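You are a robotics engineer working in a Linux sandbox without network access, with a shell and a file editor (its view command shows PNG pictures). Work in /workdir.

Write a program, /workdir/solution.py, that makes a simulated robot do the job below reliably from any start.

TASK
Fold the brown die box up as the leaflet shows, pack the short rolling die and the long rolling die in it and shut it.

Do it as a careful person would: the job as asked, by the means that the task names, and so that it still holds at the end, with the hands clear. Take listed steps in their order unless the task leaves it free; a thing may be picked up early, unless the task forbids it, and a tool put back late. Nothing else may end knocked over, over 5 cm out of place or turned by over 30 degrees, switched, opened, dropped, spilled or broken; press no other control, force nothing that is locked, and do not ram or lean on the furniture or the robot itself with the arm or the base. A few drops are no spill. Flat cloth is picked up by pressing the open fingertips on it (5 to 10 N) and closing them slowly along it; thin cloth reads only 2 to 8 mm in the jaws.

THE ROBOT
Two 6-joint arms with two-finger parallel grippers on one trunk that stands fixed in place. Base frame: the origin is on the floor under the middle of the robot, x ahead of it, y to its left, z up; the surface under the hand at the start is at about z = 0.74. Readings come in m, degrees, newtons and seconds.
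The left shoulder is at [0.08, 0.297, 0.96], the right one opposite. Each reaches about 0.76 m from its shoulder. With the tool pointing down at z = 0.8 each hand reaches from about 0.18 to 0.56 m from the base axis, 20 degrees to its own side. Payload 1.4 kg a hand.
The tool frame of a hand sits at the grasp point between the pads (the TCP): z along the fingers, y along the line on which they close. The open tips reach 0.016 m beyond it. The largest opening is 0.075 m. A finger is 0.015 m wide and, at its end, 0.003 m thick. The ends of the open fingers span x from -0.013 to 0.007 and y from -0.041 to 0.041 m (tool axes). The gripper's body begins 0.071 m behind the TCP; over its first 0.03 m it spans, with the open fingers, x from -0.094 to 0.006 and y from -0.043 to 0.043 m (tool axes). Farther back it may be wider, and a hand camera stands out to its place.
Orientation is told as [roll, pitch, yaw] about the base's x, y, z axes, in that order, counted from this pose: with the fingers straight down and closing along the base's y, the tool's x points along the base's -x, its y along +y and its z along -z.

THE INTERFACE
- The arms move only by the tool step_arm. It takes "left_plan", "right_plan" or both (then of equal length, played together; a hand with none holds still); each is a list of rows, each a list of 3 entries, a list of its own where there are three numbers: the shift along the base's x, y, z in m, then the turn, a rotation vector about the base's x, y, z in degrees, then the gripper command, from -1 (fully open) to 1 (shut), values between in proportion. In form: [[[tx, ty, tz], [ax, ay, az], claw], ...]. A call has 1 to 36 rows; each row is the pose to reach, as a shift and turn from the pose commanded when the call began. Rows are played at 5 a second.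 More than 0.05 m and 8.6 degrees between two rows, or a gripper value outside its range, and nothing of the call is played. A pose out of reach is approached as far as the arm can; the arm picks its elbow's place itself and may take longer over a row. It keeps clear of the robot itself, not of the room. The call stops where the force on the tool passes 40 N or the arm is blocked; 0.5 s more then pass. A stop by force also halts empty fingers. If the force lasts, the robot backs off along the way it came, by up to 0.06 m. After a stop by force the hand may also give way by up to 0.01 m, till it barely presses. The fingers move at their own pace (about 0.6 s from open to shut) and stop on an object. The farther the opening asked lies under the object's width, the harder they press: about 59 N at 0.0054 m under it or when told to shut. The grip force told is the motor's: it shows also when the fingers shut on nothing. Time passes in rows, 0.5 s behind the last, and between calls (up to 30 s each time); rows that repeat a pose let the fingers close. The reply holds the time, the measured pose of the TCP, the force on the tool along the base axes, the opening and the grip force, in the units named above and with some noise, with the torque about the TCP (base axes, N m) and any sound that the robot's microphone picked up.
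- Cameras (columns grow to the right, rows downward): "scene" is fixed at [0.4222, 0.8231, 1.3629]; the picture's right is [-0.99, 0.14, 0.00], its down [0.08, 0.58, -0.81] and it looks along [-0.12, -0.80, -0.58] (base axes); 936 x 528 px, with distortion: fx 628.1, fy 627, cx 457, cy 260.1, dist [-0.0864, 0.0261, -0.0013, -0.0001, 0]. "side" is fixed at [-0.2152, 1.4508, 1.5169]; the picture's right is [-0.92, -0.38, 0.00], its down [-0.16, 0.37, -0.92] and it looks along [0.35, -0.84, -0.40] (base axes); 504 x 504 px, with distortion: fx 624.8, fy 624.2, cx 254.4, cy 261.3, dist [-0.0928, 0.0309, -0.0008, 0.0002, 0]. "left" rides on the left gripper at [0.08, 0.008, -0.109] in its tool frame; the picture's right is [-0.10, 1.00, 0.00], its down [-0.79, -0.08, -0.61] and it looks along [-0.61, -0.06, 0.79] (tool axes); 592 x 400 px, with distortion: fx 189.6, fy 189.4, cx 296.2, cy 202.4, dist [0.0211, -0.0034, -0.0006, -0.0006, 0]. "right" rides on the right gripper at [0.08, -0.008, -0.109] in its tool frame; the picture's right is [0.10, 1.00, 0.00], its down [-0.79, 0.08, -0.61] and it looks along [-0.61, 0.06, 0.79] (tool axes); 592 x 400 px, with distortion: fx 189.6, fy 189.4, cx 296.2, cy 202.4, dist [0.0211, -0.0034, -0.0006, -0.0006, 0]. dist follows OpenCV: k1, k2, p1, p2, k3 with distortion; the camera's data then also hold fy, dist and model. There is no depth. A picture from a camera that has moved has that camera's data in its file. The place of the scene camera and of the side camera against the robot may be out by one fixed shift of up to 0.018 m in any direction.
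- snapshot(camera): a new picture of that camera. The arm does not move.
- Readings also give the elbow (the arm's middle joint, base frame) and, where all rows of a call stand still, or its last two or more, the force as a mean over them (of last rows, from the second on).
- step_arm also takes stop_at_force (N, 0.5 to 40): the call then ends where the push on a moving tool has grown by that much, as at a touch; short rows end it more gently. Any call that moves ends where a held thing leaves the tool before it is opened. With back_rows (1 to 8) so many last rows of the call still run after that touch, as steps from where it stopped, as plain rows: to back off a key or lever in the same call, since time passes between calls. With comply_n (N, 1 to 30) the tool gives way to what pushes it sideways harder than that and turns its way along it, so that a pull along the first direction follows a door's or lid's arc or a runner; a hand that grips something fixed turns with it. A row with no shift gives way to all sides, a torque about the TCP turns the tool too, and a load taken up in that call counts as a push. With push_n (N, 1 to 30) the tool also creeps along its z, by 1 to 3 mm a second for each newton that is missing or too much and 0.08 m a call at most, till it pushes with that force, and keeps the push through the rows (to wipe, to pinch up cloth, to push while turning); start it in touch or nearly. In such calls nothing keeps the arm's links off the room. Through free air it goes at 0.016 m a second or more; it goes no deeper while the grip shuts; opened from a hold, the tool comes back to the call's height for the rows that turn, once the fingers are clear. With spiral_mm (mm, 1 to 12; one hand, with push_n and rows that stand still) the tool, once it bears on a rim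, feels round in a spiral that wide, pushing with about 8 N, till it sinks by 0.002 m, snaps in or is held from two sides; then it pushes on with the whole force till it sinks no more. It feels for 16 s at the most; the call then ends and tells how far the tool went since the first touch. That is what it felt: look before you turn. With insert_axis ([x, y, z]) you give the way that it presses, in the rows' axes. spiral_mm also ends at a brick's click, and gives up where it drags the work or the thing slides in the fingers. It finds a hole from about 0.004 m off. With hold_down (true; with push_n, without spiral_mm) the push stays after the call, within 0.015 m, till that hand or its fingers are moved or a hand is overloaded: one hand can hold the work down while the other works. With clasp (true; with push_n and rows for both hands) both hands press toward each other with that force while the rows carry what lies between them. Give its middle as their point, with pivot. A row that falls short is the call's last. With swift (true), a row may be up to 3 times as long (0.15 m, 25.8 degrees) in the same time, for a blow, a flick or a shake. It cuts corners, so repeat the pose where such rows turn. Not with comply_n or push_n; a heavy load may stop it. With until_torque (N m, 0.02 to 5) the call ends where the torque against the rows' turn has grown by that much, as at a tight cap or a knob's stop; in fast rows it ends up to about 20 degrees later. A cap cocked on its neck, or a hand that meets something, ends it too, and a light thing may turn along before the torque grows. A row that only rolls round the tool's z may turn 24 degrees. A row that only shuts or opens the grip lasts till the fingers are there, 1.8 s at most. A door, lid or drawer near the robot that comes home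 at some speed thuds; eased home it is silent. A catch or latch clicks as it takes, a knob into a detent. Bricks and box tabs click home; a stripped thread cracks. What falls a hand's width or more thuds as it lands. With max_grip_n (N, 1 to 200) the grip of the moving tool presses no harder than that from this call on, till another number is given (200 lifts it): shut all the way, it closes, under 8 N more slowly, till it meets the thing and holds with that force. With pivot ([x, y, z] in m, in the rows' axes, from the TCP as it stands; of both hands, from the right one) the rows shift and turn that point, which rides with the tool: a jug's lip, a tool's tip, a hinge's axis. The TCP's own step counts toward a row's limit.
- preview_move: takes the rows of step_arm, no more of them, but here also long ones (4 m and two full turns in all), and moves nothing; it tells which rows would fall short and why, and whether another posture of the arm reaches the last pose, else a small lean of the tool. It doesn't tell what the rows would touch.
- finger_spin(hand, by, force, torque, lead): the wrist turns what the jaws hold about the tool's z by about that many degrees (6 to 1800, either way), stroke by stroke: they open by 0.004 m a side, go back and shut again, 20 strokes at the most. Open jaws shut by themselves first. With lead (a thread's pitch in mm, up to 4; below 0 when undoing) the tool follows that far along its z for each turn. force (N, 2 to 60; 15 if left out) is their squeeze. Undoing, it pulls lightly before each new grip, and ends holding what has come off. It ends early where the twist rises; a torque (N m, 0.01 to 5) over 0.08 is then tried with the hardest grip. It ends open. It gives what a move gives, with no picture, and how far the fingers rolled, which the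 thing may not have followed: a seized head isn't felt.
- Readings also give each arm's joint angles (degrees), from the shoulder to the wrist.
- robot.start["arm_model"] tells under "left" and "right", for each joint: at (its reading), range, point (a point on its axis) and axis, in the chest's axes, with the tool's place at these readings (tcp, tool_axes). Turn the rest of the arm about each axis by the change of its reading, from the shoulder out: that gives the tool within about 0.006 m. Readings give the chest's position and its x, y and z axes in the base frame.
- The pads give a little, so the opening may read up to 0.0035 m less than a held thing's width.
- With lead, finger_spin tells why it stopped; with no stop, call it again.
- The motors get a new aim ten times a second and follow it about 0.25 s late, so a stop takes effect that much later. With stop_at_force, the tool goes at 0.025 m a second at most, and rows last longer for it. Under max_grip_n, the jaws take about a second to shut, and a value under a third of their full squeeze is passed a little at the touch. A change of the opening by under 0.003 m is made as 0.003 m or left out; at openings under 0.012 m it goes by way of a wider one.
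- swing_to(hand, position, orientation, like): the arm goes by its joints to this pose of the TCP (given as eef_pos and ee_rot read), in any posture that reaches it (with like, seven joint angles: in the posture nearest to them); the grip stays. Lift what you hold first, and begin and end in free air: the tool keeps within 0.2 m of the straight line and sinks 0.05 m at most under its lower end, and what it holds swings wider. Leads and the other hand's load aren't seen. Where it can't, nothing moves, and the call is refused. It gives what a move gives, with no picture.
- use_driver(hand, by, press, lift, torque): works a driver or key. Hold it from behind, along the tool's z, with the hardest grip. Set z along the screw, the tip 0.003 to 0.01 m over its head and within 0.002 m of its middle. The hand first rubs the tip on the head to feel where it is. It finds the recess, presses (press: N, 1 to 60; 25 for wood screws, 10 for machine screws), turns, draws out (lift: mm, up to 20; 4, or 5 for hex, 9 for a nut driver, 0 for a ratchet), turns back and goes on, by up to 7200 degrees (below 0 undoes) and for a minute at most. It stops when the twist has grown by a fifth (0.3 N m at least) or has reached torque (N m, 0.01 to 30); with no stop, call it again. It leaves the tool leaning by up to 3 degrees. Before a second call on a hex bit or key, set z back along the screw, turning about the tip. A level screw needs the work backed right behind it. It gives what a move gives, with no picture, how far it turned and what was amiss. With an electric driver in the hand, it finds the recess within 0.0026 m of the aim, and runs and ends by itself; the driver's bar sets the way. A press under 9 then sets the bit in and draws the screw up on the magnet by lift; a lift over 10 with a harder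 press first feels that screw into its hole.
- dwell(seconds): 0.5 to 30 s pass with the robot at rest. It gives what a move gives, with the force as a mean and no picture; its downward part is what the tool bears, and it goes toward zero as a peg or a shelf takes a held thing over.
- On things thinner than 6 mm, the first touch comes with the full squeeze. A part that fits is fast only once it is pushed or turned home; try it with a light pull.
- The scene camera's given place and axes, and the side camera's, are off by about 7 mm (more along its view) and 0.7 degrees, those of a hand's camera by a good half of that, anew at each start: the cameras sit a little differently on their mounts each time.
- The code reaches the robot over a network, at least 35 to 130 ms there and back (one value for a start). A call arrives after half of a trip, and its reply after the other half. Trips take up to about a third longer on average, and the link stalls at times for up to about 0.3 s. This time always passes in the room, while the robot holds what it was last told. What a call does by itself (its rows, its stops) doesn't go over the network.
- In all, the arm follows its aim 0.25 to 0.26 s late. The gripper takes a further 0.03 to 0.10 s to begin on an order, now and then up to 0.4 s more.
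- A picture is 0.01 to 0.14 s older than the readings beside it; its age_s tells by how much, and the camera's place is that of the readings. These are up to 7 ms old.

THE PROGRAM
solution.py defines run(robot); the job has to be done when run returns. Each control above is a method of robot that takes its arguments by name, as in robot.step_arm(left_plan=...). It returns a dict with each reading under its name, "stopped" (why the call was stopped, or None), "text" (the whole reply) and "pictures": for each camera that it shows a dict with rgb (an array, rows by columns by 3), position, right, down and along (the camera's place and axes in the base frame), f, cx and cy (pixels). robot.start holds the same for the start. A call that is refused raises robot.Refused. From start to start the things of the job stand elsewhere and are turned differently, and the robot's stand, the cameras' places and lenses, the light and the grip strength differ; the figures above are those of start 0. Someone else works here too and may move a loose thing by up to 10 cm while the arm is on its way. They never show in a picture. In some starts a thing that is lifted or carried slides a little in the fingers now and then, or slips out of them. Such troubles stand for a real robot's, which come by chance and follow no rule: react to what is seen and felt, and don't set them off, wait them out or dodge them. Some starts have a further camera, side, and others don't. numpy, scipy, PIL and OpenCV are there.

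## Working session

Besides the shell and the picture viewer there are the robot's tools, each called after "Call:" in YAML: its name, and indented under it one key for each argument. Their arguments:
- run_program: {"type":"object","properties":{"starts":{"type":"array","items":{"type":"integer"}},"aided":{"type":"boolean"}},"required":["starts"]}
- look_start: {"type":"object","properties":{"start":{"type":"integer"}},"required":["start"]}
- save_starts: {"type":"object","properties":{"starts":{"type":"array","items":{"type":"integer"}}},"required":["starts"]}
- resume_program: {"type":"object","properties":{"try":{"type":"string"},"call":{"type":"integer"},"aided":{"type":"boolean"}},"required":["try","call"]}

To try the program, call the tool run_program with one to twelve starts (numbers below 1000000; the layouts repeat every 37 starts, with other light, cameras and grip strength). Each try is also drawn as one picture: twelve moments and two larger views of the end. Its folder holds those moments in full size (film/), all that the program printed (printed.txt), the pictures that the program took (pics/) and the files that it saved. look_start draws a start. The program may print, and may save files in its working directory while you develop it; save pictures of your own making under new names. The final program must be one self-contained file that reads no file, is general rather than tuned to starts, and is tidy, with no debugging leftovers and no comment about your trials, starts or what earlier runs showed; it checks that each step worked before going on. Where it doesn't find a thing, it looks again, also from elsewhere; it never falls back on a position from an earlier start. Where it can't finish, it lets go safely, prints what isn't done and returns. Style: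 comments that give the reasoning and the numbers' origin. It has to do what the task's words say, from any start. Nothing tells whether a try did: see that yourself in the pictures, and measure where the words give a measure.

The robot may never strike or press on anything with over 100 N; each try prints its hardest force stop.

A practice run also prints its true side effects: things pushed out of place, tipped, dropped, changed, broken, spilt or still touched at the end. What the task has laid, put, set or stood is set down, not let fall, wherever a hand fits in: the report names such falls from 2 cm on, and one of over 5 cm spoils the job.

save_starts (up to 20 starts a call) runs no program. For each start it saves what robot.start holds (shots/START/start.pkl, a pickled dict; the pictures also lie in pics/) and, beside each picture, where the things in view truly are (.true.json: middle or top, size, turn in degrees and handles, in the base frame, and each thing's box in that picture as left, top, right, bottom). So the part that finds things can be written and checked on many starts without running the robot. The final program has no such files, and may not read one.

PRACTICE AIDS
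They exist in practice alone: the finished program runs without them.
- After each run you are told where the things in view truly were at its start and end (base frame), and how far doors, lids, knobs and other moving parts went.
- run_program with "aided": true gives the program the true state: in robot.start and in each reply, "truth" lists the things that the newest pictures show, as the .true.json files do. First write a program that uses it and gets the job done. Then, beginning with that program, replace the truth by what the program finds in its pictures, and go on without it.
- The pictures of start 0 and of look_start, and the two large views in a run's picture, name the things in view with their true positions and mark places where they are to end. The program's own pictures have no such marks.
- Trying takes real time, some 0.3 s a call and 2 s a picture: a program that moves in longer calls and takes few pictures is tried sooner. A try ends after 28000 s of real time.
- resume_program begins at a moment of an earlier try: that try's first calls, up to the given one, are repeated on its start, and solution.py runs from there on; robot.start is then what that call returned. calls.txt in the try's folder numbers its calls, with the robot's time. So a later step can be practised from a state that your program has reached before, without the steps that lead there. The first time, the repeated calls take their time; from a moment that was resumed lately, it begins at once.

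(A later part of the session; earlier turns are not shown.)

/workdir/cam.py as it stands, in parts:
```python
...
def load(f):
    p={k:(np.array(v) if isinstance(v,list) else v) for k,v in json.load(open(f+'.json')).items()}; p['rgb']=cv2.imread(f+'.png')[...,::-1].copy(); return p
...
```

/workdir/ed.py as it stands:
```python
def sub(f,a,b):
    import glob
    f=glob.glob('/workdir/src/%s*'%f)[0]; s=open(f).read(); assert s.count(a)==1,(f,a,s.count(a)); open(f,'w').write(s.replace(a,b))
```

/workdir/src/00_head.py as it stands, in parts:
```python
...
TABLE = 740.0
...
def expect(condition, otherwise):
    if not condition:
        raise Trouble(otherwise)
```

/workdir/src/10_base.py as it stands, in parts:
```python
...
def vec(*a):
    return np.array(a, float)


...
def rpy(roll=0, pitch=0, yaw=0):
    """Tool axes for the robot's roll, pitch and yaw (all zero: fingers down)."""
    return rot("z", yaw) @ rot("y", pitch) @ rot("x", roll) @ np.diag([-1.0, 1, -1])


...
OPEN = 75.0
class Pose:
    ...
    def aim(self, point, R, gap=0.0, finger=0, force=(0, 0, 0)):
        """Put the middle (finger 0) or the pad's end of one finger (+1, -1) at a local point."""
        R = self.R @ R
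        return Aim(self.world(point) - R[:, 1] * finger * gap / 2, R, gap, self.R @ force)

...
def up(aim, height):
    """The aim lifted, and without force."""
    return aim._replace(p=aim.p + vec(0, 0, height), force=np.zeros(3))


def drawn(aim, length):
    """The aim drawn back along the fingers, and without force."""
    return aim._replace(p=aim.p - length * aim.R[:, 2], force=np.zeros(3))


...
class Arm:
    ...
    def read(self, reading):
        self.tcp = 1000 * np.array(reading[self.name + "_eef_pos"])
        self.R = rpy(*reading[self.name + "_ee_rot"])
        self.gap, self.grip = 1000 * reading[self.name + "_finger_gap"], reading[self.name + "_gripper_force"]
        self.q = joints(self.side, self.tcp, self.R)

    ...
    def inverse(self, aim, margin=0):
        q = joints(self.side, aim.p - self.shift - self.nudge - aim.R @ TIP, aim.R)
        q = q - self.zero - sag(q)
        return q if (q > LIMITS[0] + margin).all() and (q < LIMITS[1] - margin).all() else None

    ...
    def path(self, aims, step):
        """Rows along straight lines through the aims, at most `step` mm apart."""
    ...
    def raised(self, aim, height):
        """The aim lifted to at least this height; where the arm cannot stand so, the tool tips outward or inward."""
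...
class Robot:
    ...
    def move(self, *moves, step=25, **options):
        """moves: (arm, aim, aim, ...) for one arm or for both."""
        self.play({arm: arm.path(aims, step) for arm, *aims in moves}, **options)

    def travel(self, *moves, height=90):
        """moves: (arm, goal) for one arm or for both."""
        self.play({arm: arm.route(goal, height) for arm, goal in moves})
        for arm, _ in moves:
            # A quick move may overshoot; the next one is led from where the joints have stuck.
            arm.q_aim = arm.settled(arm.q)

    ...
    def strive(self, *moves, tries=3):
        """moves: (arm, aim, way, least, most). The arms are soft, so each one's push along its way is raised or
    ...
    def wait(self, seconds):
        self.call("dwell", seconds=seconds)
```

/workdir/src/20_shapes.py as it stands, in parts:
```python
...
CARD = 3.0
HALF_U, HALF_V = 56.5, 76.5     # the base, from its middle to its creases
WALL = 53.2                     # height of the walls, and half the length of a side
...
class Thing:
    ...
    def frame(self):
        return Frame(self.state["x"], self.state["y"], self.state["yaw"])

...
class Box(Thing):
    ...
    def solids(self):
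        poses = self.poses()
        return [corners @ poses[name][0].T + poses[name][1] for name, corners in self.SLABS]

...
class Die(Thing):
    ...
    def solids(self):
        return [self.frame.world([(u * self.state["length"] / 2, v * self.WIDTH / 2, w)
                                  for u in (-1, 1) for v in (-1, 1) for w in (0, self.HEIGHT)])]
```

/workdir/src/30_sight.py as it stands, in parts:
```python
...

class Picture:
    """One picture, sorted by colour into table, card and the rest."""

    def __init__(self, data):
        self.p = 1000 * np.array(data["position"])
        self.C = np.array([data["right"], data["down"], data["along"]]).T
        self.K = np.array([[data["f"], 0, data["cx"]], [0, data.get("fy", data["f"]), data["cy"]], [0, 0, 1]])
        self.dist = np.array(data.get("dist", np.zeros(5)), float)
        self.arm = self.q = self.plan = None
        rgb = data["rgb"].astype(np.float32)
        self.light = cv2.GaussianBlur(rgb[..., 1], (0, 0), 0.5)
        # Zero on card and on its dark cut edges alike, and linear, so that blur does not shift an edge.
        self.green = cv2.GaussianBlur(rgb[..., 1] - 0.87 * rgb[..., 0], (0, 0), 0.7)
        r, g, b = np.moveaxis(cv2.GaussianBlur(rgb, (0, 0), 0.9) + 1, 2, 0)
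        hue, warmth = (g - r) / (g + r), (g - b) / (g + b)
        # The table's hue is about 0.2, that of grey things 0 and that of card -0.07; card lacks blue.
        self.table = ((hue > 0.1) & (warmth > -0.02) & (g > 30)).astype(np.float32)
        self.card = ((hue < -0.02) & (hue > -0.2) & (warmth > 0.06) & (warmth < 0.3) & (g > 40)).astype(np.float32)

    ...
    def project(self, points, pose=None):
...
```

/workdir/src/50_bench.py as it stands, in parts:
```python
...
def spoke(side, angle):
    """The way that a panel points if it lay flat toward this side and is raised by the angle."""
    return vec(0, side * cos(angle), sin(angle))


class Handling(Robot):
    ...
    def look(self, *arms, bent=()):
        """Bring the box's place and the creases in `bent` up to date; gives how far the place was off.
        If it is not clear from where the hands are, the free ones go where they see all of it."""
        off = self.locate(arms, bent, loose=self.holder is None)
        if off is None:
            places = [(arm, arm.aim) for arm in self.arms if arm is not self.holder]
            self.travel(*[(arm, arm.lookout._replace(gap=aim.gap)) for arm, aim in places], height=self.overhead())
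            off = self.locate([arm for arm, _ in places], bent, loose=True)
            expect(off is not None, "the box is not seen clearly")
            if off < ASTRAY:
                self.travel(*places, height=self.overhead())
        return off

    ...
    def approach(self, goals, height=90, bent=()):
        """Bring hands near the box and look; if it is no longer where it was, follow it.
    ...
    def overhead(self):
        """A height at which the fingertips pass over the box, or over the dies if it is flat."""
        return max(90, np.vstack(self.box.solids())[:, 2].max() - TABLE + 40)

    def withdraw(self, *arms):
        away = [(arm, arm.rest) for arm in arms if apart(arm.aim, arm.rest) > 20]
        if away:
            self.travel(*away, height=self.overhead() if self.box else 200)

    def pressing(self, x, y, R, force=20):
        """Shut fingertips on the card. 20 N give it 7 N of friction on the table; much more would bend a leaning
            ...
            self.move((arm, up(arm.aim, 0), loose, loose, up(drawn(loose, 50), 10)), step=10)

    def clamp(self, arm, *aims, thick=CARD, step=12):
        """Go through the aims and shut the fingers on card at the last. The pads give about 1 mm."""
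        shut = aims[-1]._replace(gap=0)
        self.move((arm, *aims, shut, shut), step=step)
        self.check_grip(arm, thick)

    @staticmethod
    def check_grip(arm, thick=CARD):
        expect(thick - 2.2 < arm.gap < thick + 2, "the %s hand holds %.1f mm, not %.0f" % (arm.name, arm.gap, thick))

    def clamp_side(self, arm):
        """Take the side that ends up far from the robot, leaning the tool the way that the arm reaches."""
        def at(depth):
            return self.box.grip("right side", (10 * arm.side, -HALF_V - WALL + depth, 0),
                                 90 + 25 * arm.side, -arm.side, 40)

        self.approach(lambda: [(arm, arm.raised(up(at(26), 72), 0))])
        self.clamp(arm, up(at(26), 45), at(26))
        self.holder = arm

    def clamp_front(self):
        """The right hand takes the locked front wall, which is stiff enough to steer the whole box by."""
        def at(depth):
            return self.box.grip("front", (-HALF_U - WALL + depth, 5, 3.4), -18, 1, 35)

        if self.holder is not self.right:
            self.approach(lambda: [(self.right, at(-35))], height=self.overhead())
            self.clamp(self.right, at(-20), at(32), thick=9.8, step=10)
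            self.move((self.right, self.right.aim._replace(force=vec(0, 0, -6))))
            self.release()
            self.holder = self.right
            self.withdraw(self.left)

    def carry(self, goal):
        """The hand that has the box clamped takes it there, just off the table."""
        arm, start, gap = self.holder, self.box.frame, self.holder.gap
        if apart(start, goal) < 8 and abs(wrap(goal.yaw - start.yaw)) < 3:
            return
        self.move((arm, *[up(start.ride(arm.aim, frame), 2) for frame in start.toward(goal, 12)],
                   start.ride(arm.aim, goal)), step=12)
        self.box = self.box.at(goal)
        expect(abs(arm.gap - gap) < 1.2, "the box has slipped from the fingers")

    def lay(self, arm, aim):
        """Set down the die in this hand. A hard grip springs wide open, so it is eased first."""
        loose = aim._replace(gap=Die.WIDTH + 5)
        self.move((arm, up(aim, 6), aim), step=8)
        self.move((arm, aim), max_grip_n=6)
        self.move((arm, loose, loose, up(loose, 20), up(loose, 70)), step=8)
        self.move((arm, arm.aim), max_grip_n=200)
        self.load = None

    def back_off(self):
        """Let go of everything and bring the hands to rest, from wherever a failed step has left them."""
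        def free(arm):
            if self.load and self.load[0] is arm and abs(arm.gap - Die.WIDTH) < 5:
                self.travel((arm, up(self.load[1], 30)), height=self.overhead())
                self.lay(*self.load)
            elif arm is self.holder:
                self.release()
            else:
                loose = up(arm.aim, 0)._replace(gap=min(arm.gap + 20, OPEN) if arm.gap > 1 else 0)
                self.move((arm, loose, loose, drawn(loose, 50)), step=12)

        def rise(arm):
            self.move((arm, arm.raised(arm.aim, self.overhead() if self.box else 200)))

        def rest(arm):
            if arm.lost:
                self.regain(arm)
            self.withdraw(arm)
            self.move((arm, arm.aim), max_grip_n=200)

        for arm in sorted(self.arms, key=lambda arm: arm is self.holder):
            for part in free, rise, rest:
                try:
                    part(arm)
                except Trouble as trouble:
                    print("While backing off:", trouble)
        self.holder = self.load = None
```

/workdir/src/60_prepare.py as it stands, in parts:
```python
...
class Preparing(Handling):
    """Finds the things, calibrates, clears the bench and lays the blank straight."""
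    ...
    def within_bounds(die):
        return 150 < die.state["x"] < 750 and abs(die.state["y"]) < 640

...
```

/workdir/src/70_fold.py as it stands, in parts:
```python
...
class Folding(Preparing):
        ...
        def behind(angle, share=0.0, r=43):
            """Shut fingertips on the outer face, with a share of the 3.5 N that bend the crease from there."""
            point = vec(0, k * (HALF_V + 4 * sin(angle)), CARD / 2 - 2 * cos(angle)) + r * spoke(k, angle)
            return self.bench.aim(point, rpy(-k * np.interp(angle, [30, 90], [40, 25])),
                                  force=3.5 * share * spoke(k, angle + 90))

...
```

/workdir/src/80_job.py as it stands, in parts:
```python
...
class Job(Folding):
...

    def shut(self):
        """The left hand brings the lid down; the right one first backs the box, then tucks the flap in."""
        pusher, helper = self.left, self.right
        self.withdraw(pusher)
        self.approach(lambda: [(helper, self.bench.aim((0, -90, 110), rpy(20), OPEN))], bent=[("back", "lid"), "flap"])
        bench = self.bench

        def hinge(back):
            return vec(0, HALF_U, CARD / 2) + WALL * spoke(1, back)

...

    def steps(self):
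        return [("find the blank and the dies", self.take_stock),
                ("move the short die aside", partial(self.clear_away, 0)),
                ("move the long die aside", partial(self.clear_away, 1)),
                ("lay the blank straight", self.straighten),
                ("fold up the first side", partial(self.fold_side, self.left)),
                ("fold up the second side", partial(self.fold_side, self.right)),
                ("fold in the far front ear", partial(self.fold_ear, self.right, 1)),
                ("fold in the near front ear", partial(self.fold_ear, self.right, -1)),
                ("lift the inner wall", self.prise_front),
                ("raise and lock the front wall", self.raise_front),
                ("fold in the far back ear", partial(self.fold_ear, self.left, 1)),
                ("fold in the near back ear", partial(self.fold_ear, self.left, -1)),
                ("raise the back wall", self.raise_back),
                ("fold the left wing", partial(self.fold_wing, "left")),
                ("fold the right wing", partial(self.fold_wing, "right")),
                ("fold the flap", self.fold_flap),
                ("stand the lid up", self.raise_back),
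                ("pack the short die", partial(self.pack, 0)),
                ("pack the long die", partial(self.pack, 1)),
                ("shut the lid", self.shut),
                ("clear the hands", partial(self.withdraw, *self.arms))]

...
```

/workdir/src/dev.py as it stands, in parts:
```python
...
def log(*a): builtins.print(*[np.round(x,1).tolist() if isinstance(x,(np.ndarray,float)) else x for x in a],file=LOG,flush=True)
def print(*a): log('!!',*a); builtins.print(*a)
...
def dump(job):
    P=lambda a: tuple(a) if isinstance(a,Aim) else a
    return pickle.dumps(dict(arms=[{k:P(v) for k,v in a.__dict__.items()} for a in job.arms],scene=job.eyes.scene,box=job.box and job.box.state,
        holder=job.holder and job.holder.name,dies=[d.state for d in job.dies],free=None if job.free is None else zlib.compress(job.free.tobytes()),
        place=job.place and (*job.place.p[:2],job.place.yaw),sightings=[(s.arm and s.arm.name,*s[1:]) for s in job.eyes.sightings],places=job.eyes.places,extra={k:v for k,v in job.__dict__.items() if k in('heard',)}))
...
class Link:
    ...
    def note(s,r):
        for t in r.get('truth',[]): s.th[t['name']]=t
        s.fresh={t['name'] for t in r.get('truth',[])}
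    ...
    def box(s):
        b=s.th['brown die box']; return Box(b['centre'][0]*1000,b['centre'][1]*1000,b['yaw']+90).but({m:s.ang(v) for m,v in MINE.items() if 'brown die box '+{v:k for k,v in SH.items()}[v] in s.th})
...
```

View /workdir/v/a.png

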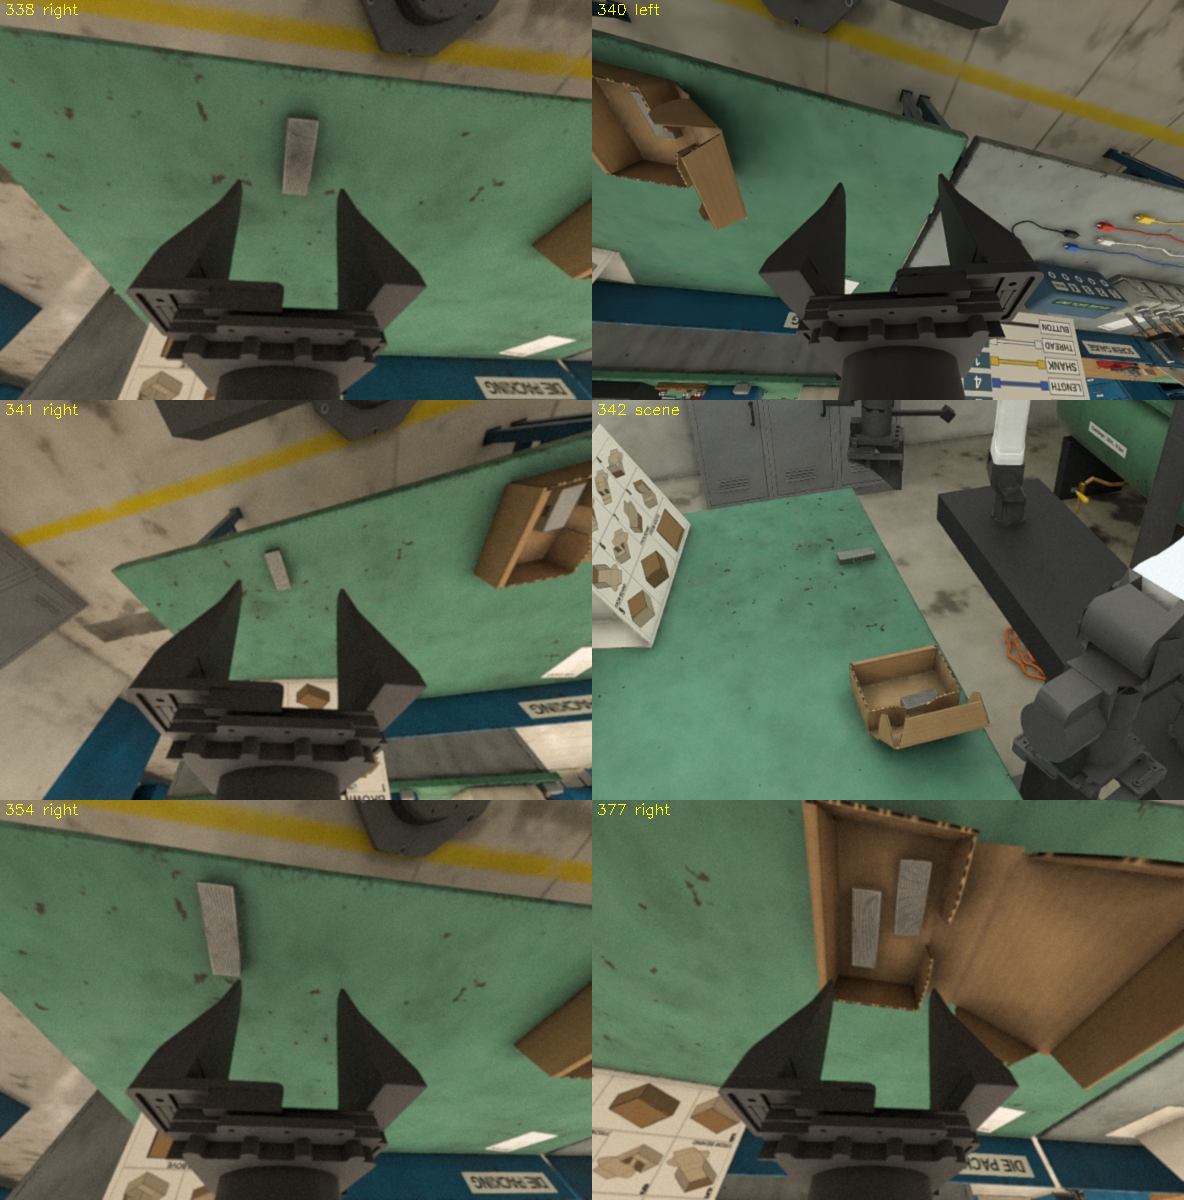

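```bash
cd /workdir && cat > steel.py <<'E'
from lib import *
import sys,os
out=[]
for d in sorted(glob.glob('runs/05[134]_*'))+sorted(glob.glob('runs/047_*')):
    run=os.path.basename(d)
    # exact directory only
    import pickle
    f=open(d+'/rec.pkl','rb'); o=[]
    try:
        while 1: o.append(pickle.load(f))
    except EOFError: pass
    for cam in('left','right','scene'):
        E=[e for e in o if e.get('cam')==cam]; F=[x for x in sorted(glob.glob(d+'/pics/*_%s.png'%cam)) if '/000_' not in x]; F=F[len(F)-len(E):]
        S=[];C=[];T=[]
        for e,fn in zip(E,F):
            if not any(k in e['tag'] for k in('follow','looks','pack','survey','find_blank')): continue
            rgb=cv2.imread(fn)[...,::-1].copy(); P=Picture({**e['pic'],'rgb':rgb})
            r,g,b=np.moveaxis(cv2.GaussianBlur(rgb.astype(np.float32),(0,0),.9)+1,2,0); hue,w=(g-r)/(g+r),(g-b)/(g+b)
            out.append((run,cam,e['n'],e['tag'],fn,e['pic'],{k:v for k,v in e['th'].items() if k in e['fresh'] and ('rolling' in k or k=='brown die box')},e.get('job')))
pickle.dump(out,open('steel.pkl','wb')); print(len(out))
E
python3 steel.py; python3 - <<'E'
import cv2,numpy as np,glob,pickle
o=pickle.load(open('/workdir/steel.pkl','rb'))
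for run,cam,n,tag,fn,*_ in o:
    if run=='054_start12' and n in(338,377):
        rgb=cv2.imread('/workdir/'+fn)[...,::-1].astype(float)
        def st(x,y,k=4):
            r,g,b=rgb[y-k:y+k,x-k:x+k].reshape(-1,3).mean(0); return (round(r),round(g),round(b),round((g-r)/(g+r),3),round((g-b)/(g+b),3))
        if n==338: print('die',st(300,155),'table',st(400,180),'card',st(575,245),'grip',st(180,275))
        else: print('die',st(273,130),st(320,95),'table',st(150,100),'card in',st(280,50),'lid',st(480,130),'grip',st(180,275))
E
```

```text
1282
die (86, 79, 68, np.float64(-0.037), np.float64(0.075)) table (86, 115, 86, np.float64(0.143), np.float64(0.144)) card (89, 70, 42, np.float64(-0.119), np.float64(0.253)) grip (42, 37, 32, np.float64(-0.054), np.float64(0.079))
die (98, 91, 78, np.float64(-0.041), np.float64(0.074)) (111, 103, 89, np.float64(-0.038), np.float64(0.07)) table (88, 115, 86, np.float64(0.135), np.float64(0.143)) card in (90, 67, 43, np.float64(-0.145), np.float64(0.217)) lid (135, 102, 68, np.float64(-0.138), np.float64(0.203)) grip (38, 35, 30, np.float64(-0.05), np.float64(0.072))
```

```bash
cd /workdir && cat > steel2.py <<'E'
from lib import *
from collections import defaultdict
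o=pickle.load(open('steel.pkl','rb')); R=defaultdict(lambda:defaultdict(list))
for run,cam,n,tag,fn,pic,th,job in o:
    rgb=cv2.imread(fn)[...,::-1].copy(); P=Picture({**pic,'rgb':rgb})
    r,g,b=np.moveaxis(cv2.GaussianBlur(rgb.astype(np.float32),(0,0),.9)+1,2,0); hue,w=(g-r)/(g+r),(g-b)/(g+b)
    t=(hue>.08)&(w>-.05)&(g>30); k=(run.split('start')[1],cam)
    R[k]['table'].append((np.median(hue[t]),np.median(w[t]),t.mean()))
    c=(hue<-.02)&(w>np.median(w[t])+.03)&(g>40)&(w<.35)
    if c.sum()>3000: R[k]['card'].append((np.median(hue[c]),np.median(w[c])))
    if cam!='scene':
        R[k]['grip'].append((np.median(hue[340:390,270:330]),np.median(w[340:390,270:330])))
        if any(x in tag for x in('looks','follow')):
            dies=[v for kk,v in th.items() if 'rolling' in kk]
            for d in dies:
                p=np.array(d['centre'])*1000
                if np.linalg.norm(p-P.p)<260:
                    m=(~t)&(g>45); x,y=P.project(p+[0,0,8]).astype(int); 
                    if 30<x<560 and 30<y<370:
                        mm=np.zeros_like(m); mm[y-25:y+25,x-25:x+25]=1; m=cv2.erode((m&mm).astype(np.uint8),np.ones((5,5)))>0
                        if m.sum()>60: R[k]['steel'].append((np.median(hue[m]),np.median(w[m])))
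for k,v in sorted(R.items(),key=lambda kv:np.median(kv[1]['table'],0)[1]):
    T=np.array(v['table']); m=np.median(T,0)
    print('%3s %5s'%k,'T %.3f %.3f sd %.3f %.3f min%.2f'%(*m[:2],*T.std(0)[:2],T[:,2].min()),*['%s %+.3f %+.3f'%(n,*(np.median(v[n],0)-m[:2])) for n in('card','steel') if v[n]])
E
python3 steel2.py
```

```text
 28  left T 0.203 0.051 sd 0.003 0.001 min0.12 card -0.260 +0.053 steel -0.171 -0.058
  4 scene T 0.214 0.052 sd 0.001 0.000 min0.16 card -0.278 +0.061
 21 right T 0.201 0.052 sd 0.004 0.001 min0.21 card -0.265 +0.057 steel -0.176 -0.068
  8 right T 0.229 0.054 sd 0.005 0.001 min0.20 card -0.271 +0.060 steel -0.171 -0.065
 28 right T 0.220 0.057 sd 0.002 0.002 min0.17 card -0.260 +0.051 steel -0.169 -0.062
  4 right T 0.203 0.058 sd 0.005 0.001 min0.19 card -0.275 +0.060 steel -0.177 -0.068
 14 scene T 0.239 0.059 sd 0.000 0.000 min0.22 card -0.271 +0.058
  4  left T 0.211 0.061 sd 0.005 0.001 min0.20 card -0.279 +0.057 steel -0.181 -0.069
 14  left T 0.214 0.065 sd 0.005 0.001 min0.19 card -0.277 +0.058 steel -0.181 -0.072
 21  left T 0.188 0.066 sd 0.004 0.002 min0.15 card -0.270 +0.057 steel -0.179 -0.070
 28 scene T 0.209 0.066 sd 0.001 0.001 min0.19 card -0.269 +0.053
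  8  left T 0.218 0.068 sd 0.004 0.001 min0.20 card -0.278 +0.057 steel -0.177 -0.071
 25 right T 0.185 0.069 sd 0.004 0.001 min0.15 card -0.267 +0.061 steel -0.169 -0.066
 29  left T 0.212 0.071 sd 0.004 0.002 min0.16 card -0.265 +0.054 steel -0.174 -0.067
 10  left T 0.234 0.072 sd 0.003 0.001 min0.16 card -0.271 +0.059 steel -0.174 -0.068
 29 right T 0.182 0.074 sd 0.003 0.001 min0.17 card -0.258 +0.055 steel -0.169 -0.065
  8 scene T 0.200 0.074 sd 0.001 0.000 min0.21 card -0.269 +0.065
 15  left T 0.211 0.074 sd 0.005 0.001 min0.18 card -0.276 +0.060 steel -0.176 -0.068
  0 scene T 0.196 0.075 sd 0.001 0.001 min0.29 card -0.268 +0.050
 26 right T 0.197 0.076 sd 0.004 0.001 min0.15 card -0.269 +0.060 steel -0.176 -0.069
 25  left T 0.196 0.076 sd 0.003 0.001 min0.13 card -0.274 +0.060 steel -0.176 -0.069
 21 scene T 0.197 0.076 sd 0.001 0.001 min0.33 card -0.274 +0.047
 25 scene T 0.216 0.077 sd 0.000 0.000 min0.34 card -0.280 +0.053
  5 right T 0.189 0.077 sd 0.005 0.001 min0.16 card -0.266 +0.057 steel -0.178 -0.066
  5 scene T 0.190 0.078 sd 0.001 0.000 min0.23 card -0.268 +0.061
  0 right T 0.192 0.078 sd 0.004 0.001 min0.22 card -0.262 +0.057 steel -0.172 -0.065
 11 right T 0.224 0.078 sd 0.004 0.001 min0.16 card -0.268 +0.058 steel -0.175 -0.069
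 14 right T 0.212 0.078 sd 0.006 0.002 min0.21 card -0.276 +0.059
  0  left T 0.197 0.078 sd 0.004 0.001 min0.17 card -0.266 +0.056 steel -0.176 -0.068
 11  left T 0.213 0.079 sd 0.003 0.001 min0.14 card -0.272 +0.057 steel -0.179 -0.069
 15 right T 0.186 0.080 sd 0.004 0.001 min0.19 card -0.270 +0.061 steel -0.172 -0.067
  7 scene T 0.198 0.080 sd 0.001 0.001 min0.25 card -0.265 +0.054
 13  left T 0.202 0.081 sd 0.004 0.001 min0.12 card -0.276 +0.059 steel -0.178 -0.067
 26  left T 0.182 0.081 sd 0.003 0.001 min0.14 card -0.268 +0.058 steel -0.176 -0.069
 15 scene T 0.201 0.082 sd 0.000 0.000 min0.37 card -0.278 +0.055
 26 scene T 0.186 0.083 sd 0.000 0.000 min0.26 card -0.270 +0.056
  1 right T 0.178 0.085 sd 0.004 0.001 min0.18 card -0.262 +0.055 steel -0.174 -0.065
 18  left T 0.189 0.087 sd 0.004 0.001 min0.11 card -0.263 +0.056 steel -0.173 -0.069
 13 right T 0.174 0.087 sd 0.004 0.001 min0.14 card -0.270 +0.060 steel -0.174 -0.068
  7  left T 0.200 0.088 sd 0.004 0.001 min0.13 card -0.267 +0.057 steel -0.173 -0.070
  1 scene T 0.168 0.088 sd 0.000 0.000 min0.16 card -0.261 +0.056
 35 scene T 0.201 0.088 sd 0.001 0.000 min0.18 card -0.274 +0.060
 29 scene T 0.181 0.088 sd 0.000 0.000 min0.33 card -0.269 +0.050
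 13 scene T 0.187 0.089 sd 0.000 0.000 min0.19 card -0.286 +0.064
  2  left T 0.191 0.089 sd 0.004 0.001 min0.17 card -0.273 +0.060 steel -0.176 -0.071
  7 right T 0.216 0.089 sd 0.003 0.001 min0.15 card -0.273 +0.060 steel -0.178 -0.067
 31  left T 0.204 0.091 sd 0.005 0.002 min0.08 card -0.268 +0.056 steel -0.180 -0.084
 18 scene T 0.176 0.091 sd 0.000 0.000 min0.17 card -0.265 +0.054
  6 scene T 0.184 0.091 sd 0.000 0.000 min0.17 card -0.266 +0.055
  5  left T 0.190 0.092 sd 0.004 0.001 min0.15 card -0.271 +0.056 steel -0.181 -0.070
  9 scene T 0.209 0.093 sd 0.001 0.000 min0.21 card -0.279 +0.057
 11 scene T 0.182 0.093 sd 0.001 0.000 min0.24 card -0.269 +0.059
  9  left T 0.195 0.094 sd 0.004 0.001 min0.19 card -0.272 +0.058 steel -0.177 -0.069
 32  left T 0.209 0.094 sd 0.004 0.001 min0.21 card -0.278 +0.058 steel -0.178 -0.069
 35 right T 0.199 0.095 sd 0.004 0.001 min0.15 card -0.278 +0.058 steel -0.181 -0.066
 31 right T 0.185 0.095 sd 0.004 0.002 min0.10 card -0.263 +0.058 steel -0.171 -0.068
 31 scene T 0.202 0.095 sd 0.001 0.000 min0.30 card -0.273 +0.052
  2 scene T 0.192 0.095 sd 0.000 0.000 min0.35 card -0.273 +0.053
  1  left T 0.175 0.095 sd 0.005 0.002 min0.17 card -0.266 +0.055 steel -0.178 -0.068
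 35  left T 0.197 0.098 sd 0.002 0.001 min0.14 card -0.276 +0.058 steel -0.180 -0.068
 10 scene T 0.213 0.099 sd 0.000 0.000 min0.39 card -0.282 +0.052
 18 right T 0.163 0.099 sd 0.004 0.002 min0.13 card -0.269 +0.057
  9 right T 0.178 0.102 sd 0.004 0.001 min0.22 card -0.263 +0.058 steel -0.168 -0.066
 24 right T 0.181 0.105 sd 0.005 0.001 min0.16 card -0.267 +0.060 steel -0.173 -0.068
  6 right T 0.173 0.106 sd 0.003 0.002 min0.14 card -0.258 +0.056 steel -0.171 -0.065
  3  left T 0.187 0.106 sd 0.006 0.001 min0.23 card -0.267 +0.057 steel -0.176 -0.070
 32 right T 0.172 0.109 sd 0.005 0.001 min0.23 card -0.270 +0.059 steel -0.172 -0.067
 10 right T 0.164 0.111 sd 0.003 0.001 min0.14 card -0.269 +0.058 steel -0.177 -0.067
 17 right T 0.195 0.112 sd 0.006 0.002 min0.20 card -0.270 +0.058 steel -0.177 -0.070
 12 scene T 0.189 0.112 sd 0.000 0.000 min0.27 card -0.287 +0.080
  3 scene T 0.190 0.114 sd 0.001 0.000 min0.16 card -0.270 +0.072
  3 right T 0.184 0.115 sd 0.006 0.002 min0.23 card -0.264 +0.060 steel -0.172 -0.067
  6  left T 0.168 0.116 sd 0.006 0.002 min0.11 card -0.265 +0.058 steel -0.178 -0.067
 17 scene T 0.198 0.116 sd 0.000 0.000 min0.28 card -0.277 +0.054
 17  left T 0.196 0.117 sd 0.005 0.002 min0.18 card -0.274 +0.057 steel -0.183 -0.072
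  2 right T 0.145 0.120 sd 0.005 0.002 min0.21 card -0.265 +0.060 steel -0.172 -0.067
 24  left T 0.170 0.121 sd 0.004 0.002 min0.14 card -0.271 +0.060 steel -0.179 -0.069
 32 scene T 0.158 0.122 sd 0.001 0.001 min0.23 card -0.272 +0.065
 24 scene T 0.163 0.124 sd 0.000 0.000 min0.23 card -0.268 +0.060
 12  left T 0.174 0.127 sd 0.002 0.002 min0.14 card -0.272 +0.057 steel -0.184 -0.069
 12 right T 0.144 0.141 sd 0.004 0.002 min0.14 card -0.265 +0.057 steel -0.178 -0.068
```

```bash
cd /workdir && python3 - <<'E'
import glob,re
for f in sorted(glob.glob('runs/05[34]_*/log.txt')):
    step=None;n=0
    for l in open(f):
        if l.startswith('#'): step=l.split()[1]
        m=re.match(r'(\d+) ',l)
        if m: n=int(m.group(1))
        m=re.match(r'\s+look (\S+)(.*)',l)
        if m and '*' in m.group(1):
            fs=[tuple(map(int,x.split('/'))) for x in m.group(1).split('*')]; best,fs=fs[0],fs[1:]
            sc=lambda f:f[0]-2*f[1]
            stay=max(sc(f) for f in fs[:2] if f[0]>=fs[0][0])
            if sc(best)>stay: print(f[5:16],'step',step,'after',n,'margin',sc(best)-stay,'of',best[0],m.group(2))
E
```

```text
Traceback (most recent call last):
  File "<stdin>", line 10, in <module>
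ValueError: invalid literal for int() with base 10: ''
```

```bash
cd /workdir && python3 - <<'E'
import glob,re
for f in sorted(glob.glob('runs/05[34]_*/log.txt')):
    step=None;n=0
    for l in open(f):
        if l.startswith('#'): step=l.split()[1]
        m=re.match(r'(\d+) ',l)
        if m: n=int(m.group(1))
        m=re.match(r'\s+look (\S+)(.*)',l)
        if m and '*' in m.group(1):
            fs=[tuple(map(int,x.split('/'))) for x in m.group(1).split('*') if x]; best,fs=fs[0],fs[1:]
            sc=lambda f:f[0]-2*f[1]
            stay=max(sc(f) for f in fs[:2] if f[0]>=fs[0][0])
            if sc(best)>stay: print(f[5:16],'step',step,'after',n,'margin',sc(best)-stay,'of',best[0],m.group(2))
E
```

```text
Traceback (most recent call last):
  File "<stdin>", line 12, in <module>
ValueError: max() iterable argument is empty
```

```bash
cd /workdir && python3 - <<'E'
import glob,re
for f in sorted(glob.glob('runs/05[34]_*/log.txt')):
    step=None;n=0
    for l in open(f):
        if l.startswith('#'): step=l.split()[1]
        m=re.match(r'(\d+) ',l)
        if m: n=int(m.group(1))
        m=re.match(r'\s+look (\S+)(.*)',l)
        if m and '*' in m.group(1):
            fs=[tuple(map(int,x.split('/'))) for x in m.group(1).split('*') if x]; best,fs=fs[0],fs[1:]
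            if len(fs)<3: continue
            sc=lambda f:f[0]-2*f[1]
            stay=max(sc(f) for f in fs[:2] if f[0]>=fs[0][0])
            if sc(best)>stay: print(f[5:16],'step',step,'after',n,'margin',sc(best)-stay,'of',best[0],m.group(2))
E
```

```text
054_start0/ step 3 after 48 margin 2 of 576  x-3 y+4 l[1,-3,1]
054_start0/ step 12 after 270 margin 63 of 216   l[0,0,2]
054_start0/ step 13 after 281 margin 11 of 314  Fl+6
054_start0/ step 15 after 302 margin 7 of 345  x+3 B-19 Rw-6 l[-1,-1,3]
054_start0/ step 16 after 337 margin 11 of 240  Rw-5 l[0,-1,3]
054_start0/ step 19 after 415 margin 8 of 543  x+4 Lid-5 Rw-5 r[0,-1,4]
054_start1/ step 5 after 109 margin 1 of 464  
054_start1/ step 14 after 270 margin 74 of 329  Fl+6 l[1,0,4]
054_start1/ step 19 after 375 margin 1 of 381  x+3 Lid-11 r[-1,-1,3]
054_start1/ step 19 after 387 margin 34 of 225  Lid+18 r[0,0,2]
054_start10 step 5 after 99 margin 1 of 483  x+3
054_start10 step 13 after 268 margin 25 of 287  x+4 Fl+5 l[0,-1,4]
054_start10 step 16 after 301 margin 3 of 335  y+3 l[0,0,3]
054_start12 step 12 after 270 margin 59 of 274  y-5
054_start12 step 13 after 282 margin 22 of 376  y-4 Fl+5
054_start12 step 14 after 293 margin 27 of 283  Fl+5
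054_start12 step 17 after 326 margin 3 of 264  
054_start12 step 19 after 399 margin 2 of 347  y-4
054_start12 step 19 after 438 margin 12 of 500  x+3 y-4 Lid+18
054_start13 step 4 after 82 margin 1 of 237  y+5
054_start13 step 4 after 89 margin 2 of 202  y+5
054_start13 step 12 after 276 margin 107 of 244  y+3
054_start13 step 15 after 309 margin 12 of 310  y+5 B-21 Lid+5 Rw-5
054_start13 step 16 after 313 margin 1 of 155  y+4 Rw-5 l[0,0,3]
054_start13 step 16 after 321 margin 39 of 230  x-3 Rw-5 l[0,0,3]
054_start15 step 13 after 273 margin 9 of 318  x+5 Fl+8
054_start15 step 14 after 284 margin 11 of 316  x+4 Fl+8
054_start24 step 3 after 37 margin 4 of 452  x-5
054_start24 step 4 after 79 margin 4 of 239  
054_start24 step 12 after 251 margin 95 of 261  y-3
054_start24 step 14 after 267 margin 2 of 243  y-3 Fl+5
054_start24 step 14 after 274 margin 11 of 380  Fl+5
054_start24 step 16 after 296 margin 37 of 312  y-4
054_start24 step 17 after 307 margin 1 of 284  
054_start24 step 19 after 368 margin 6 of 504  y-3 r[-1,-1,2]
054_start31 step 3 after 48 margin 26 of 439  y+4 r[0,1,2]
054_start31 step 9 after 238 margin 71 of 395  y+4 T+54 I-60
054_start31 step 12 after 304 margin 128 of 323  
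054_start31 step 14 after 327 margin 3 of 363  Rw-10
054_start31 step 15 after 337 margin 11 of 342  B-19 Rw-10
054_start31 step 16 after 349 margin 23 of 352  y-3 Rw-10
054_start31 step 17 after 366 margin 5 of 383  Rw-10
054_start31 step 19 after 434 margin 1 of 472  Lid-5 Rw-9 r[0,-1,3]
054_start5/ step 3 after 51 margin 1 of 378  x-6 l[0,-4,3] r[1,4,2]
054_start5/ step 13 after 276 margin 13 of 377  y-4 Lid-5 Fl+7 l[0,-2,4]
054_start5/ step 14 after 280 margin 10 of 314  Fl+7 l[1,0,5]
054_start5/ step 14 after 287 margin 17 of 359  Fl+7 l[0,-1,3]
054_start5/ step 19 after 387 margin 40 of 512  y-4 Lid+16 l[2,1,2]
054_start6/ step 3 after 54 margin 64 of 468   l[-1,-2,2] r[1,2,4]
054_start6/ step 5 after 115 margin 3 of 135  y-4 Rs+7
054_start6/ step 13 after 280 margin 23 of 226  x+5 Lid-5 Fl+8 l[0,1,3]
054_start6/ step 15 after 301 margin 2 of 161  B-20 Lid+5
054_start8/ step 13 after 274 margin 8 of 321  Fl+5
054_start9/ step 5 after 128 margin 1 of 556  y-3
054_start9/ step 12 after 274 margin 91 of 231  y-5
054_start9/ step 13 after 286 margin 69 of 276  y-5 l[0,-1,3]
054_start9/ step 14 after 297 margin 1 of 381  y-5
054_start9/ step 16 after 319 margin 42 of 224  y-4 l[1,0,2]
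054_start9/ step 19 after 356 margin 9 of 218  y-3 Fl+7
```

```bash
cd /workdir && cat ed.py && python3 - <<'E'
from ed import sub
sub('30','''        rgb = data["rgb"].astype(np.float32)
        self.light''','''        rgb = balanced(data["rgb"].astype(np.float32) + 1)
        self.light''')
sub('30','''cv2.GaussianBlur(rgb, (0, 0), 0.9) + 1, 2, 0)''','''cv2.GaussianBlur(rgb, (0, 0), 0.9), 2, 0)''')
sub('30','''(warmth > 0.06)''','''(warmth > 0.07)''')
sub('30','''class Picture:
''','''GREEN = np.float32([0.68, 1, 0.84])     # the table's red, green and blue in neutral light


def balanced(rgb):
    """A camera's colour cast can make steel look like card. The table fills much of any picture, so it tells the cast."""
    pixels = rgb[::3, ::3].reshape(-1, 3)
    r, g, b = pixels.T
    table = np.vstack([pixels[(g > 1.15 * r) & (g > b) & (g > 30)], GREEN])
    return rgb * GREEN / np.median(table / table[:, 1:2], axis=0)


class Picture:
''')
sub('50','''                self.move((arm, loose, loose, drawn(loose, 50)), step=12)
''','''                self.move((arm, loose, loose), step=12)
                if arm.inverse(drawn(loose, 50)) is not None:
                    self.move((arm, drawn(loose, 50)), step=12)
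''')
sub('50','''            self.move((arm, arm.raised(arm.aim, self.overhead() if self.box else 200)))
''','''            self.travel((arm, arm.raised(arm.aim, self.overhead())), height=self.overhead())
''')
sub('50','''height=self.overhead() if self.box else 200)

    def pressing''','''height=self.overhead())

    def pressing''')
sub('50','''        return max(90, np.vstack(self.box.solids())[:, 2].max() - TABLE + 40)
''','''        return max(90, np.vstack(self.box.solids())[:, 2].max() - TABLE + 40) if self.box else 200
''')
s=open('src/80_job.py').read()
a=s.index('    def shut(self):'); b=s.index('    def steps(self):')
s=s[:a]+'''    @staticmethod
    def along_lid(back, lid, r):
        """A point of the lid that far from its hinge."""
        return vec(0, HALF_U, CARD / 2) + WALL * spoke(1, back) + r * spoke(1, back + lid)

    def on_lid(self, back, lid, push=0.0, off=0.0, ahead=0.0):
        """Shut fingertips on the lid's outside, a little beyond its middle."""
        angle = back + lid
        return self.bench.aim(self.along_lid(back, lid, 62) + (3.5 + off) * spoke(1, angle - 90),
                              rpy(-np.interp(angle, [35, 90, 145, 180], [62, 55, 52, 42])),
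                              force=push * spoke(1, angle + 90) + ahead * spoke(1, angle))

    def lid_to(self, lid, most, ahead):
        """A move for `strive`. The push ahead keeps the back wall upright."""
        return self.left, self.on_lid(89.5, lid, ahead=ahead), self.bench.R @ spoke(1, 180 + lid), 2, most

    def tuck_flap(self):
        """The left hand brings the lid down; the right one first backs the box, then tucks the flap in."""
        pusher, helper, bench, on_lid = self.left, self.right, self.bench, self.on_lid

        def on_flap(flap, off=0.0, down=0.0):
            """Shut fingertips against the flap's tip, with the lid at 55 degrees."""
            point = self.along_lid(90, 55, 102.8) + 44 * spoke(1, 145 + flap) - vec(0, 5 + off, 10)
            return bench.aim(point, rpy(np.interp(flap, [70, 110], [0, 15])), force=(0, 0, -down))

        def backing(off=0.0, push=0.0):
            return bench.aim((0, -HALF_U - 4.5 - off, 44), rpy(35), force=(0, push, 0))

        back, lid, flap = self.angle("back"), self.angle("lid"), self.angle("flap")
        near = on_lid(back, lid, off=12)
        self.travel((helper, backing(15)), height=90)
        self.travel((pusher, near._replace(p=near.p + bench.R @ vec(0, 70, 0))), height=120)
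        self.move((pusher, near), (helper, backing()), step=10)
        self.move((pusher, on_lid(back, lid), on_lid(back + 8, lid + 5, 2), on_lid(72, lid + 12, 2.3)), step=6)
        self.move((pusher, on_lid(82, lid + 15, 2.4), on_lid(88, 35, 2.6, 1)), (helper, backing(0, 1)), step=6)
        self.move((pusher, on_lid(89, 45, 2.6, 1)), step=6)
        # At 55 degrees the wings are inside the sides and the flap's tip is still above the front wall.
        expect(self.strive(self.lid_to(55, 8, 1))[0] < 5, "a wing catches on the box's side")
        self.wait(3)
        before = on_flap(flap, 15)
        self.move((helper, backing(10), backing()._replace(p=before.p + bench.R @ vec(0, -10, -15)), before, on_flap(flap)),
                  step=10)
        for angle in 75, 90, 102, 112:
            tuck = on_flap(angle, down=np.interp(angle, [75, 100], [2, 0]))
            self.strive(self.lid_to(55, 12, 3), (helper, tuck, bench.R[:, 1], 2, 9))
        for angle in 62, 68, 73:
            short = self.strive(self.lid_to(angle, 20, 3))[0]
        expect(short < 5, "the flap catches on the front wall")
        loose = up(helper.aim, 0)
        self.move((helper, *[loose._replace(p=loose.p + bench.R @ step) for step in (vec(0, -15, 3), vec(0, -70, 30))]),
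                  (pusher, on_lid(90, 74, 4, ahead=1)), step=8)

    def shut(self):
        arm, bent = self.left, [("back", "lid"), "flap"]
        self.withdraw(arm)
        self.approach(lambda: [(self.right, self.bench.aim((0, -90, 110), rpy(20), OPEN))], bent=bent)
        # Without the flap in the box, the back wall and the lid spring much further open than this.
        if self.angle("back") + self.angle("lid") < 155:
            self.tuck_flap()
        else:
            self.withdraw(self.right)
            self.travel((arm, self.on_lid(90, 74, off=20)), height=120)
        for angle in 82, 90:
            self.strive(self.lid_to(angle, 14, 0))
        self.wait(12)
        self.move((arm, self.on_lid(90, 90), self.on_lid(90, 90, off=90)), step=8)
        self.wait(8)
        self.note({"back": 89, "lid": 90, "flap": 89})
        # A gaping lid hardly shows from above, so it is looked at from the front and from behind.
        self.approach(lambda: [(each, each.lookout) for each in self.arms], height=150, bent=bent)
        expect(self.angle("back") + self.angle("lid") > 172, "the lid does not stay shut")

'''+s[b:]
open('src/80_job.py','w').write(s)
E
cat > steel3.py <<'E'
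from lib import *
import lib
from collections import defaultdict
o=pickle.load(open('steel.pkl','rb')); R=defaultdict(lambda:np.zeros(6,int)); bal=lib.balanced
for run,cam,n,tag,fn,pic,th,job in o:
    if cam=='scene' or not any(x in tag for x in('looks','follow')): continue
    rgb=cv2.imread(fn)[...,::-1].copy(); dies=[np.array(v['centre'])*1000 for k,v in th.items() if 'rolling' in k]
    P=Picture({**pic,'rgb':rgb}); F=[d for d in P.dies() if Preparing.within_bounds(d)]
    near=[p for p in dies if np.linalg.norm(p-P.p)<280]
    miss=[p for p in near if not any(np.linalg.norm(d.frame.p[:2]-p[:2])<35 for d in F)]
    false=[d for d in F if not any(np.linalg.norm(d.frame.p[:2]-p[:2])<50 for p in dies)]
    R[0]+=[1,len(near),len(miss),len(false),0,0]
    if miss or false: print(run,cam,n,'miss',[p.round().tolist() for p in miss],'false',[d.frame.p.round().tolist() for d in false])
print(R[0])
E
python3 steel3.py; python3 lk.py 054_start12 370 "[]"; python3 lk.py 054_start1 378 "[('back','lid'),'flap']" loose
```

```text
def sub(f,a,b):
    import glob
    f=glob.glob('/workdir/src/%s*'%f)[0]; s=open(f).read(); assert s.count(a)==1,(f,a,s.count(a)); open(f,'w').write(s.replace(a,b))
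051_start17 right 47 miss [[339.0, -329.0, 748.0]] false []
051_start28 right 305 miss [[425.0, -476.0, 748.0]] false []
051_start29 right 32 miss [] false [[384.0, 458.0, 740.0]]
054_start10 left 21 miss [] false [[507.0, -224.0, 740.0]]
054_start10 right 327 miss [[471.0, -263.0, 748.0]] false []
054_start8 right 342 miss [[386.0, -460.0, 748.0]] false []
047_start13 right 32 miss [[528.0, -186.0, 748.0]] false []
047_start31 left 23 miss [[185.0, 491.0, 748.0]] false []
047_start31 left 29 miss [[185.0, 491.0, 748.0]] false []
047_start31 left 35 miss [[185.0, 491.0, 748.0]] false []
047_start31 left 41 miss [[185.0, 491.0, 748.0]] false []
047_start31 left 47 miss [[185.0, 491.0, 748.0]] false []
[196 151  10   2   0   0]
before x+3 back+3 left back ear+3 right back ear-4
1.3769869454859787
start x+3 back+3 left back ear+3 right back ear-4 -> 268 27 x+3 top+3 left wing+3 left back ear+3 right back ear-4
start x+3 back+3 left back ear+3 right back ear-4 -> 268 26 x+3 top+3 left wing+3 left back ear+3 right back ear-4
before x+3 lid-3 left back ear-4 right wing+3 right back ear-4
1.5132486574302664
start x+3 lid-3 left back ear-4 right wing+3 right back ear-4 -> 385 2 x+3 left back ear-3 right wing+3 right back ear-3
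start x+3 lid-3 left back ear-4 right wing+3 right back ear-4 -> 385 2 x+3 left back ear-3 right wing+3 right back ear-3
start x+3 back+12 lid-13 left back ear-4 right wing+3 right back ear-4 -> 388 2 x+3 lid-3 left back ear-3 right wing+3 right back ear-3
```

```bash
cd /workdir && python3 - <<'E'
from lib import *
o=pickle.load(open('steel.pkl','rb')); W=[('051_start17',47),('051_start28',305),('054_start10',327),('054_start8',342),('054_start10',21),('051_start29',32)]; ims=[]
for w in W:
    for run,cam,n,tag,fn,pic,th,job in o:
        if (run,n)==w:
            im=cv2.imread(fn); cv2.putText(im,'%s %d'%w,(4,14),0,.5,(0,255,255),1); ims.append(im)
cv2.imwrite('v/a.png',np.vstack([np.hstack(ims[i:i+3]) for i in (0,3)]))
E
```

```text
(no output)
```

View /workdir/v/a.png

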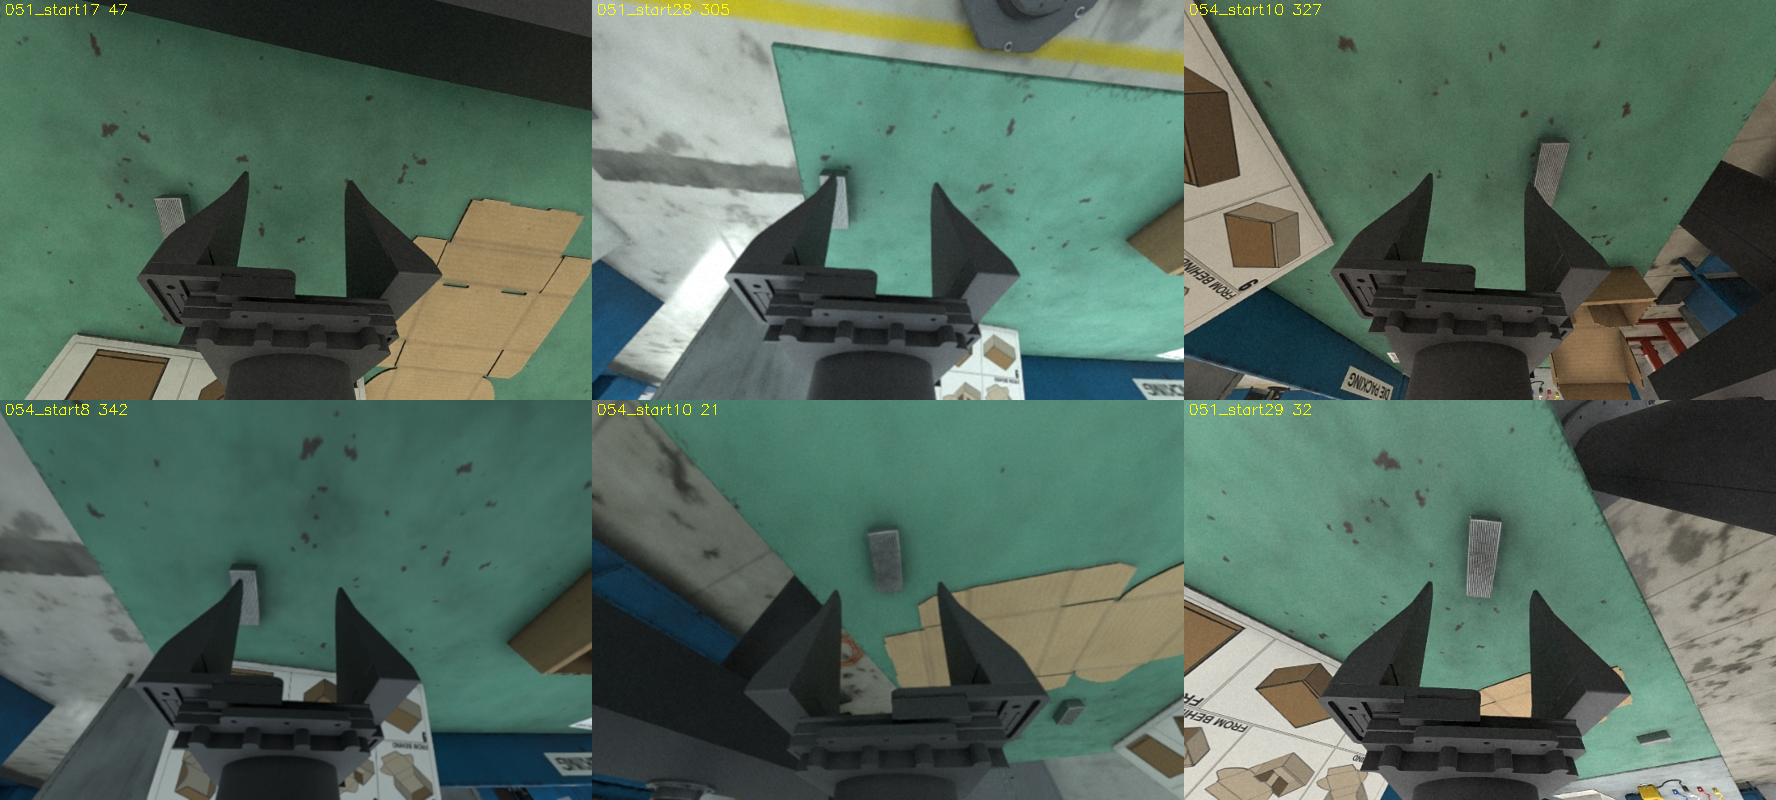

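```bash
cd /workdir && python3 mk.py fails=8 && time python3 dry.py 16 22 2>&1 | tail -12 | cut -c1-220
```

```text
16 T822 ce [395.0, 40.0] 0 | 8 prise:24 c12 body/finger@6 | 11 fold_ear:30 c21 finger/body@35 | 11 fold_ear:30 c19 finger/body@0 | 19 tuck_flap:28 c17 finger/finger@1 | 19 tuck_flap:30 c13 finger/finger@1 | 19 tuck_flap:
22 T824 ce [395.0, 40.0] 0 | 8 prise:24 c12 body/finger@6 | 11 fold_ear:30 c21 finger/body@35 | 11 fold_ear:30 c19 finger/body@0 | 19 tuck_flap:28 c17 finger/finger@1 | 19 tuck_flap:30 c13 finger/finger@1 | 19 tuck_flap:
real	0m15.980s
user	0m16.051s
sys	0m0.150s
```

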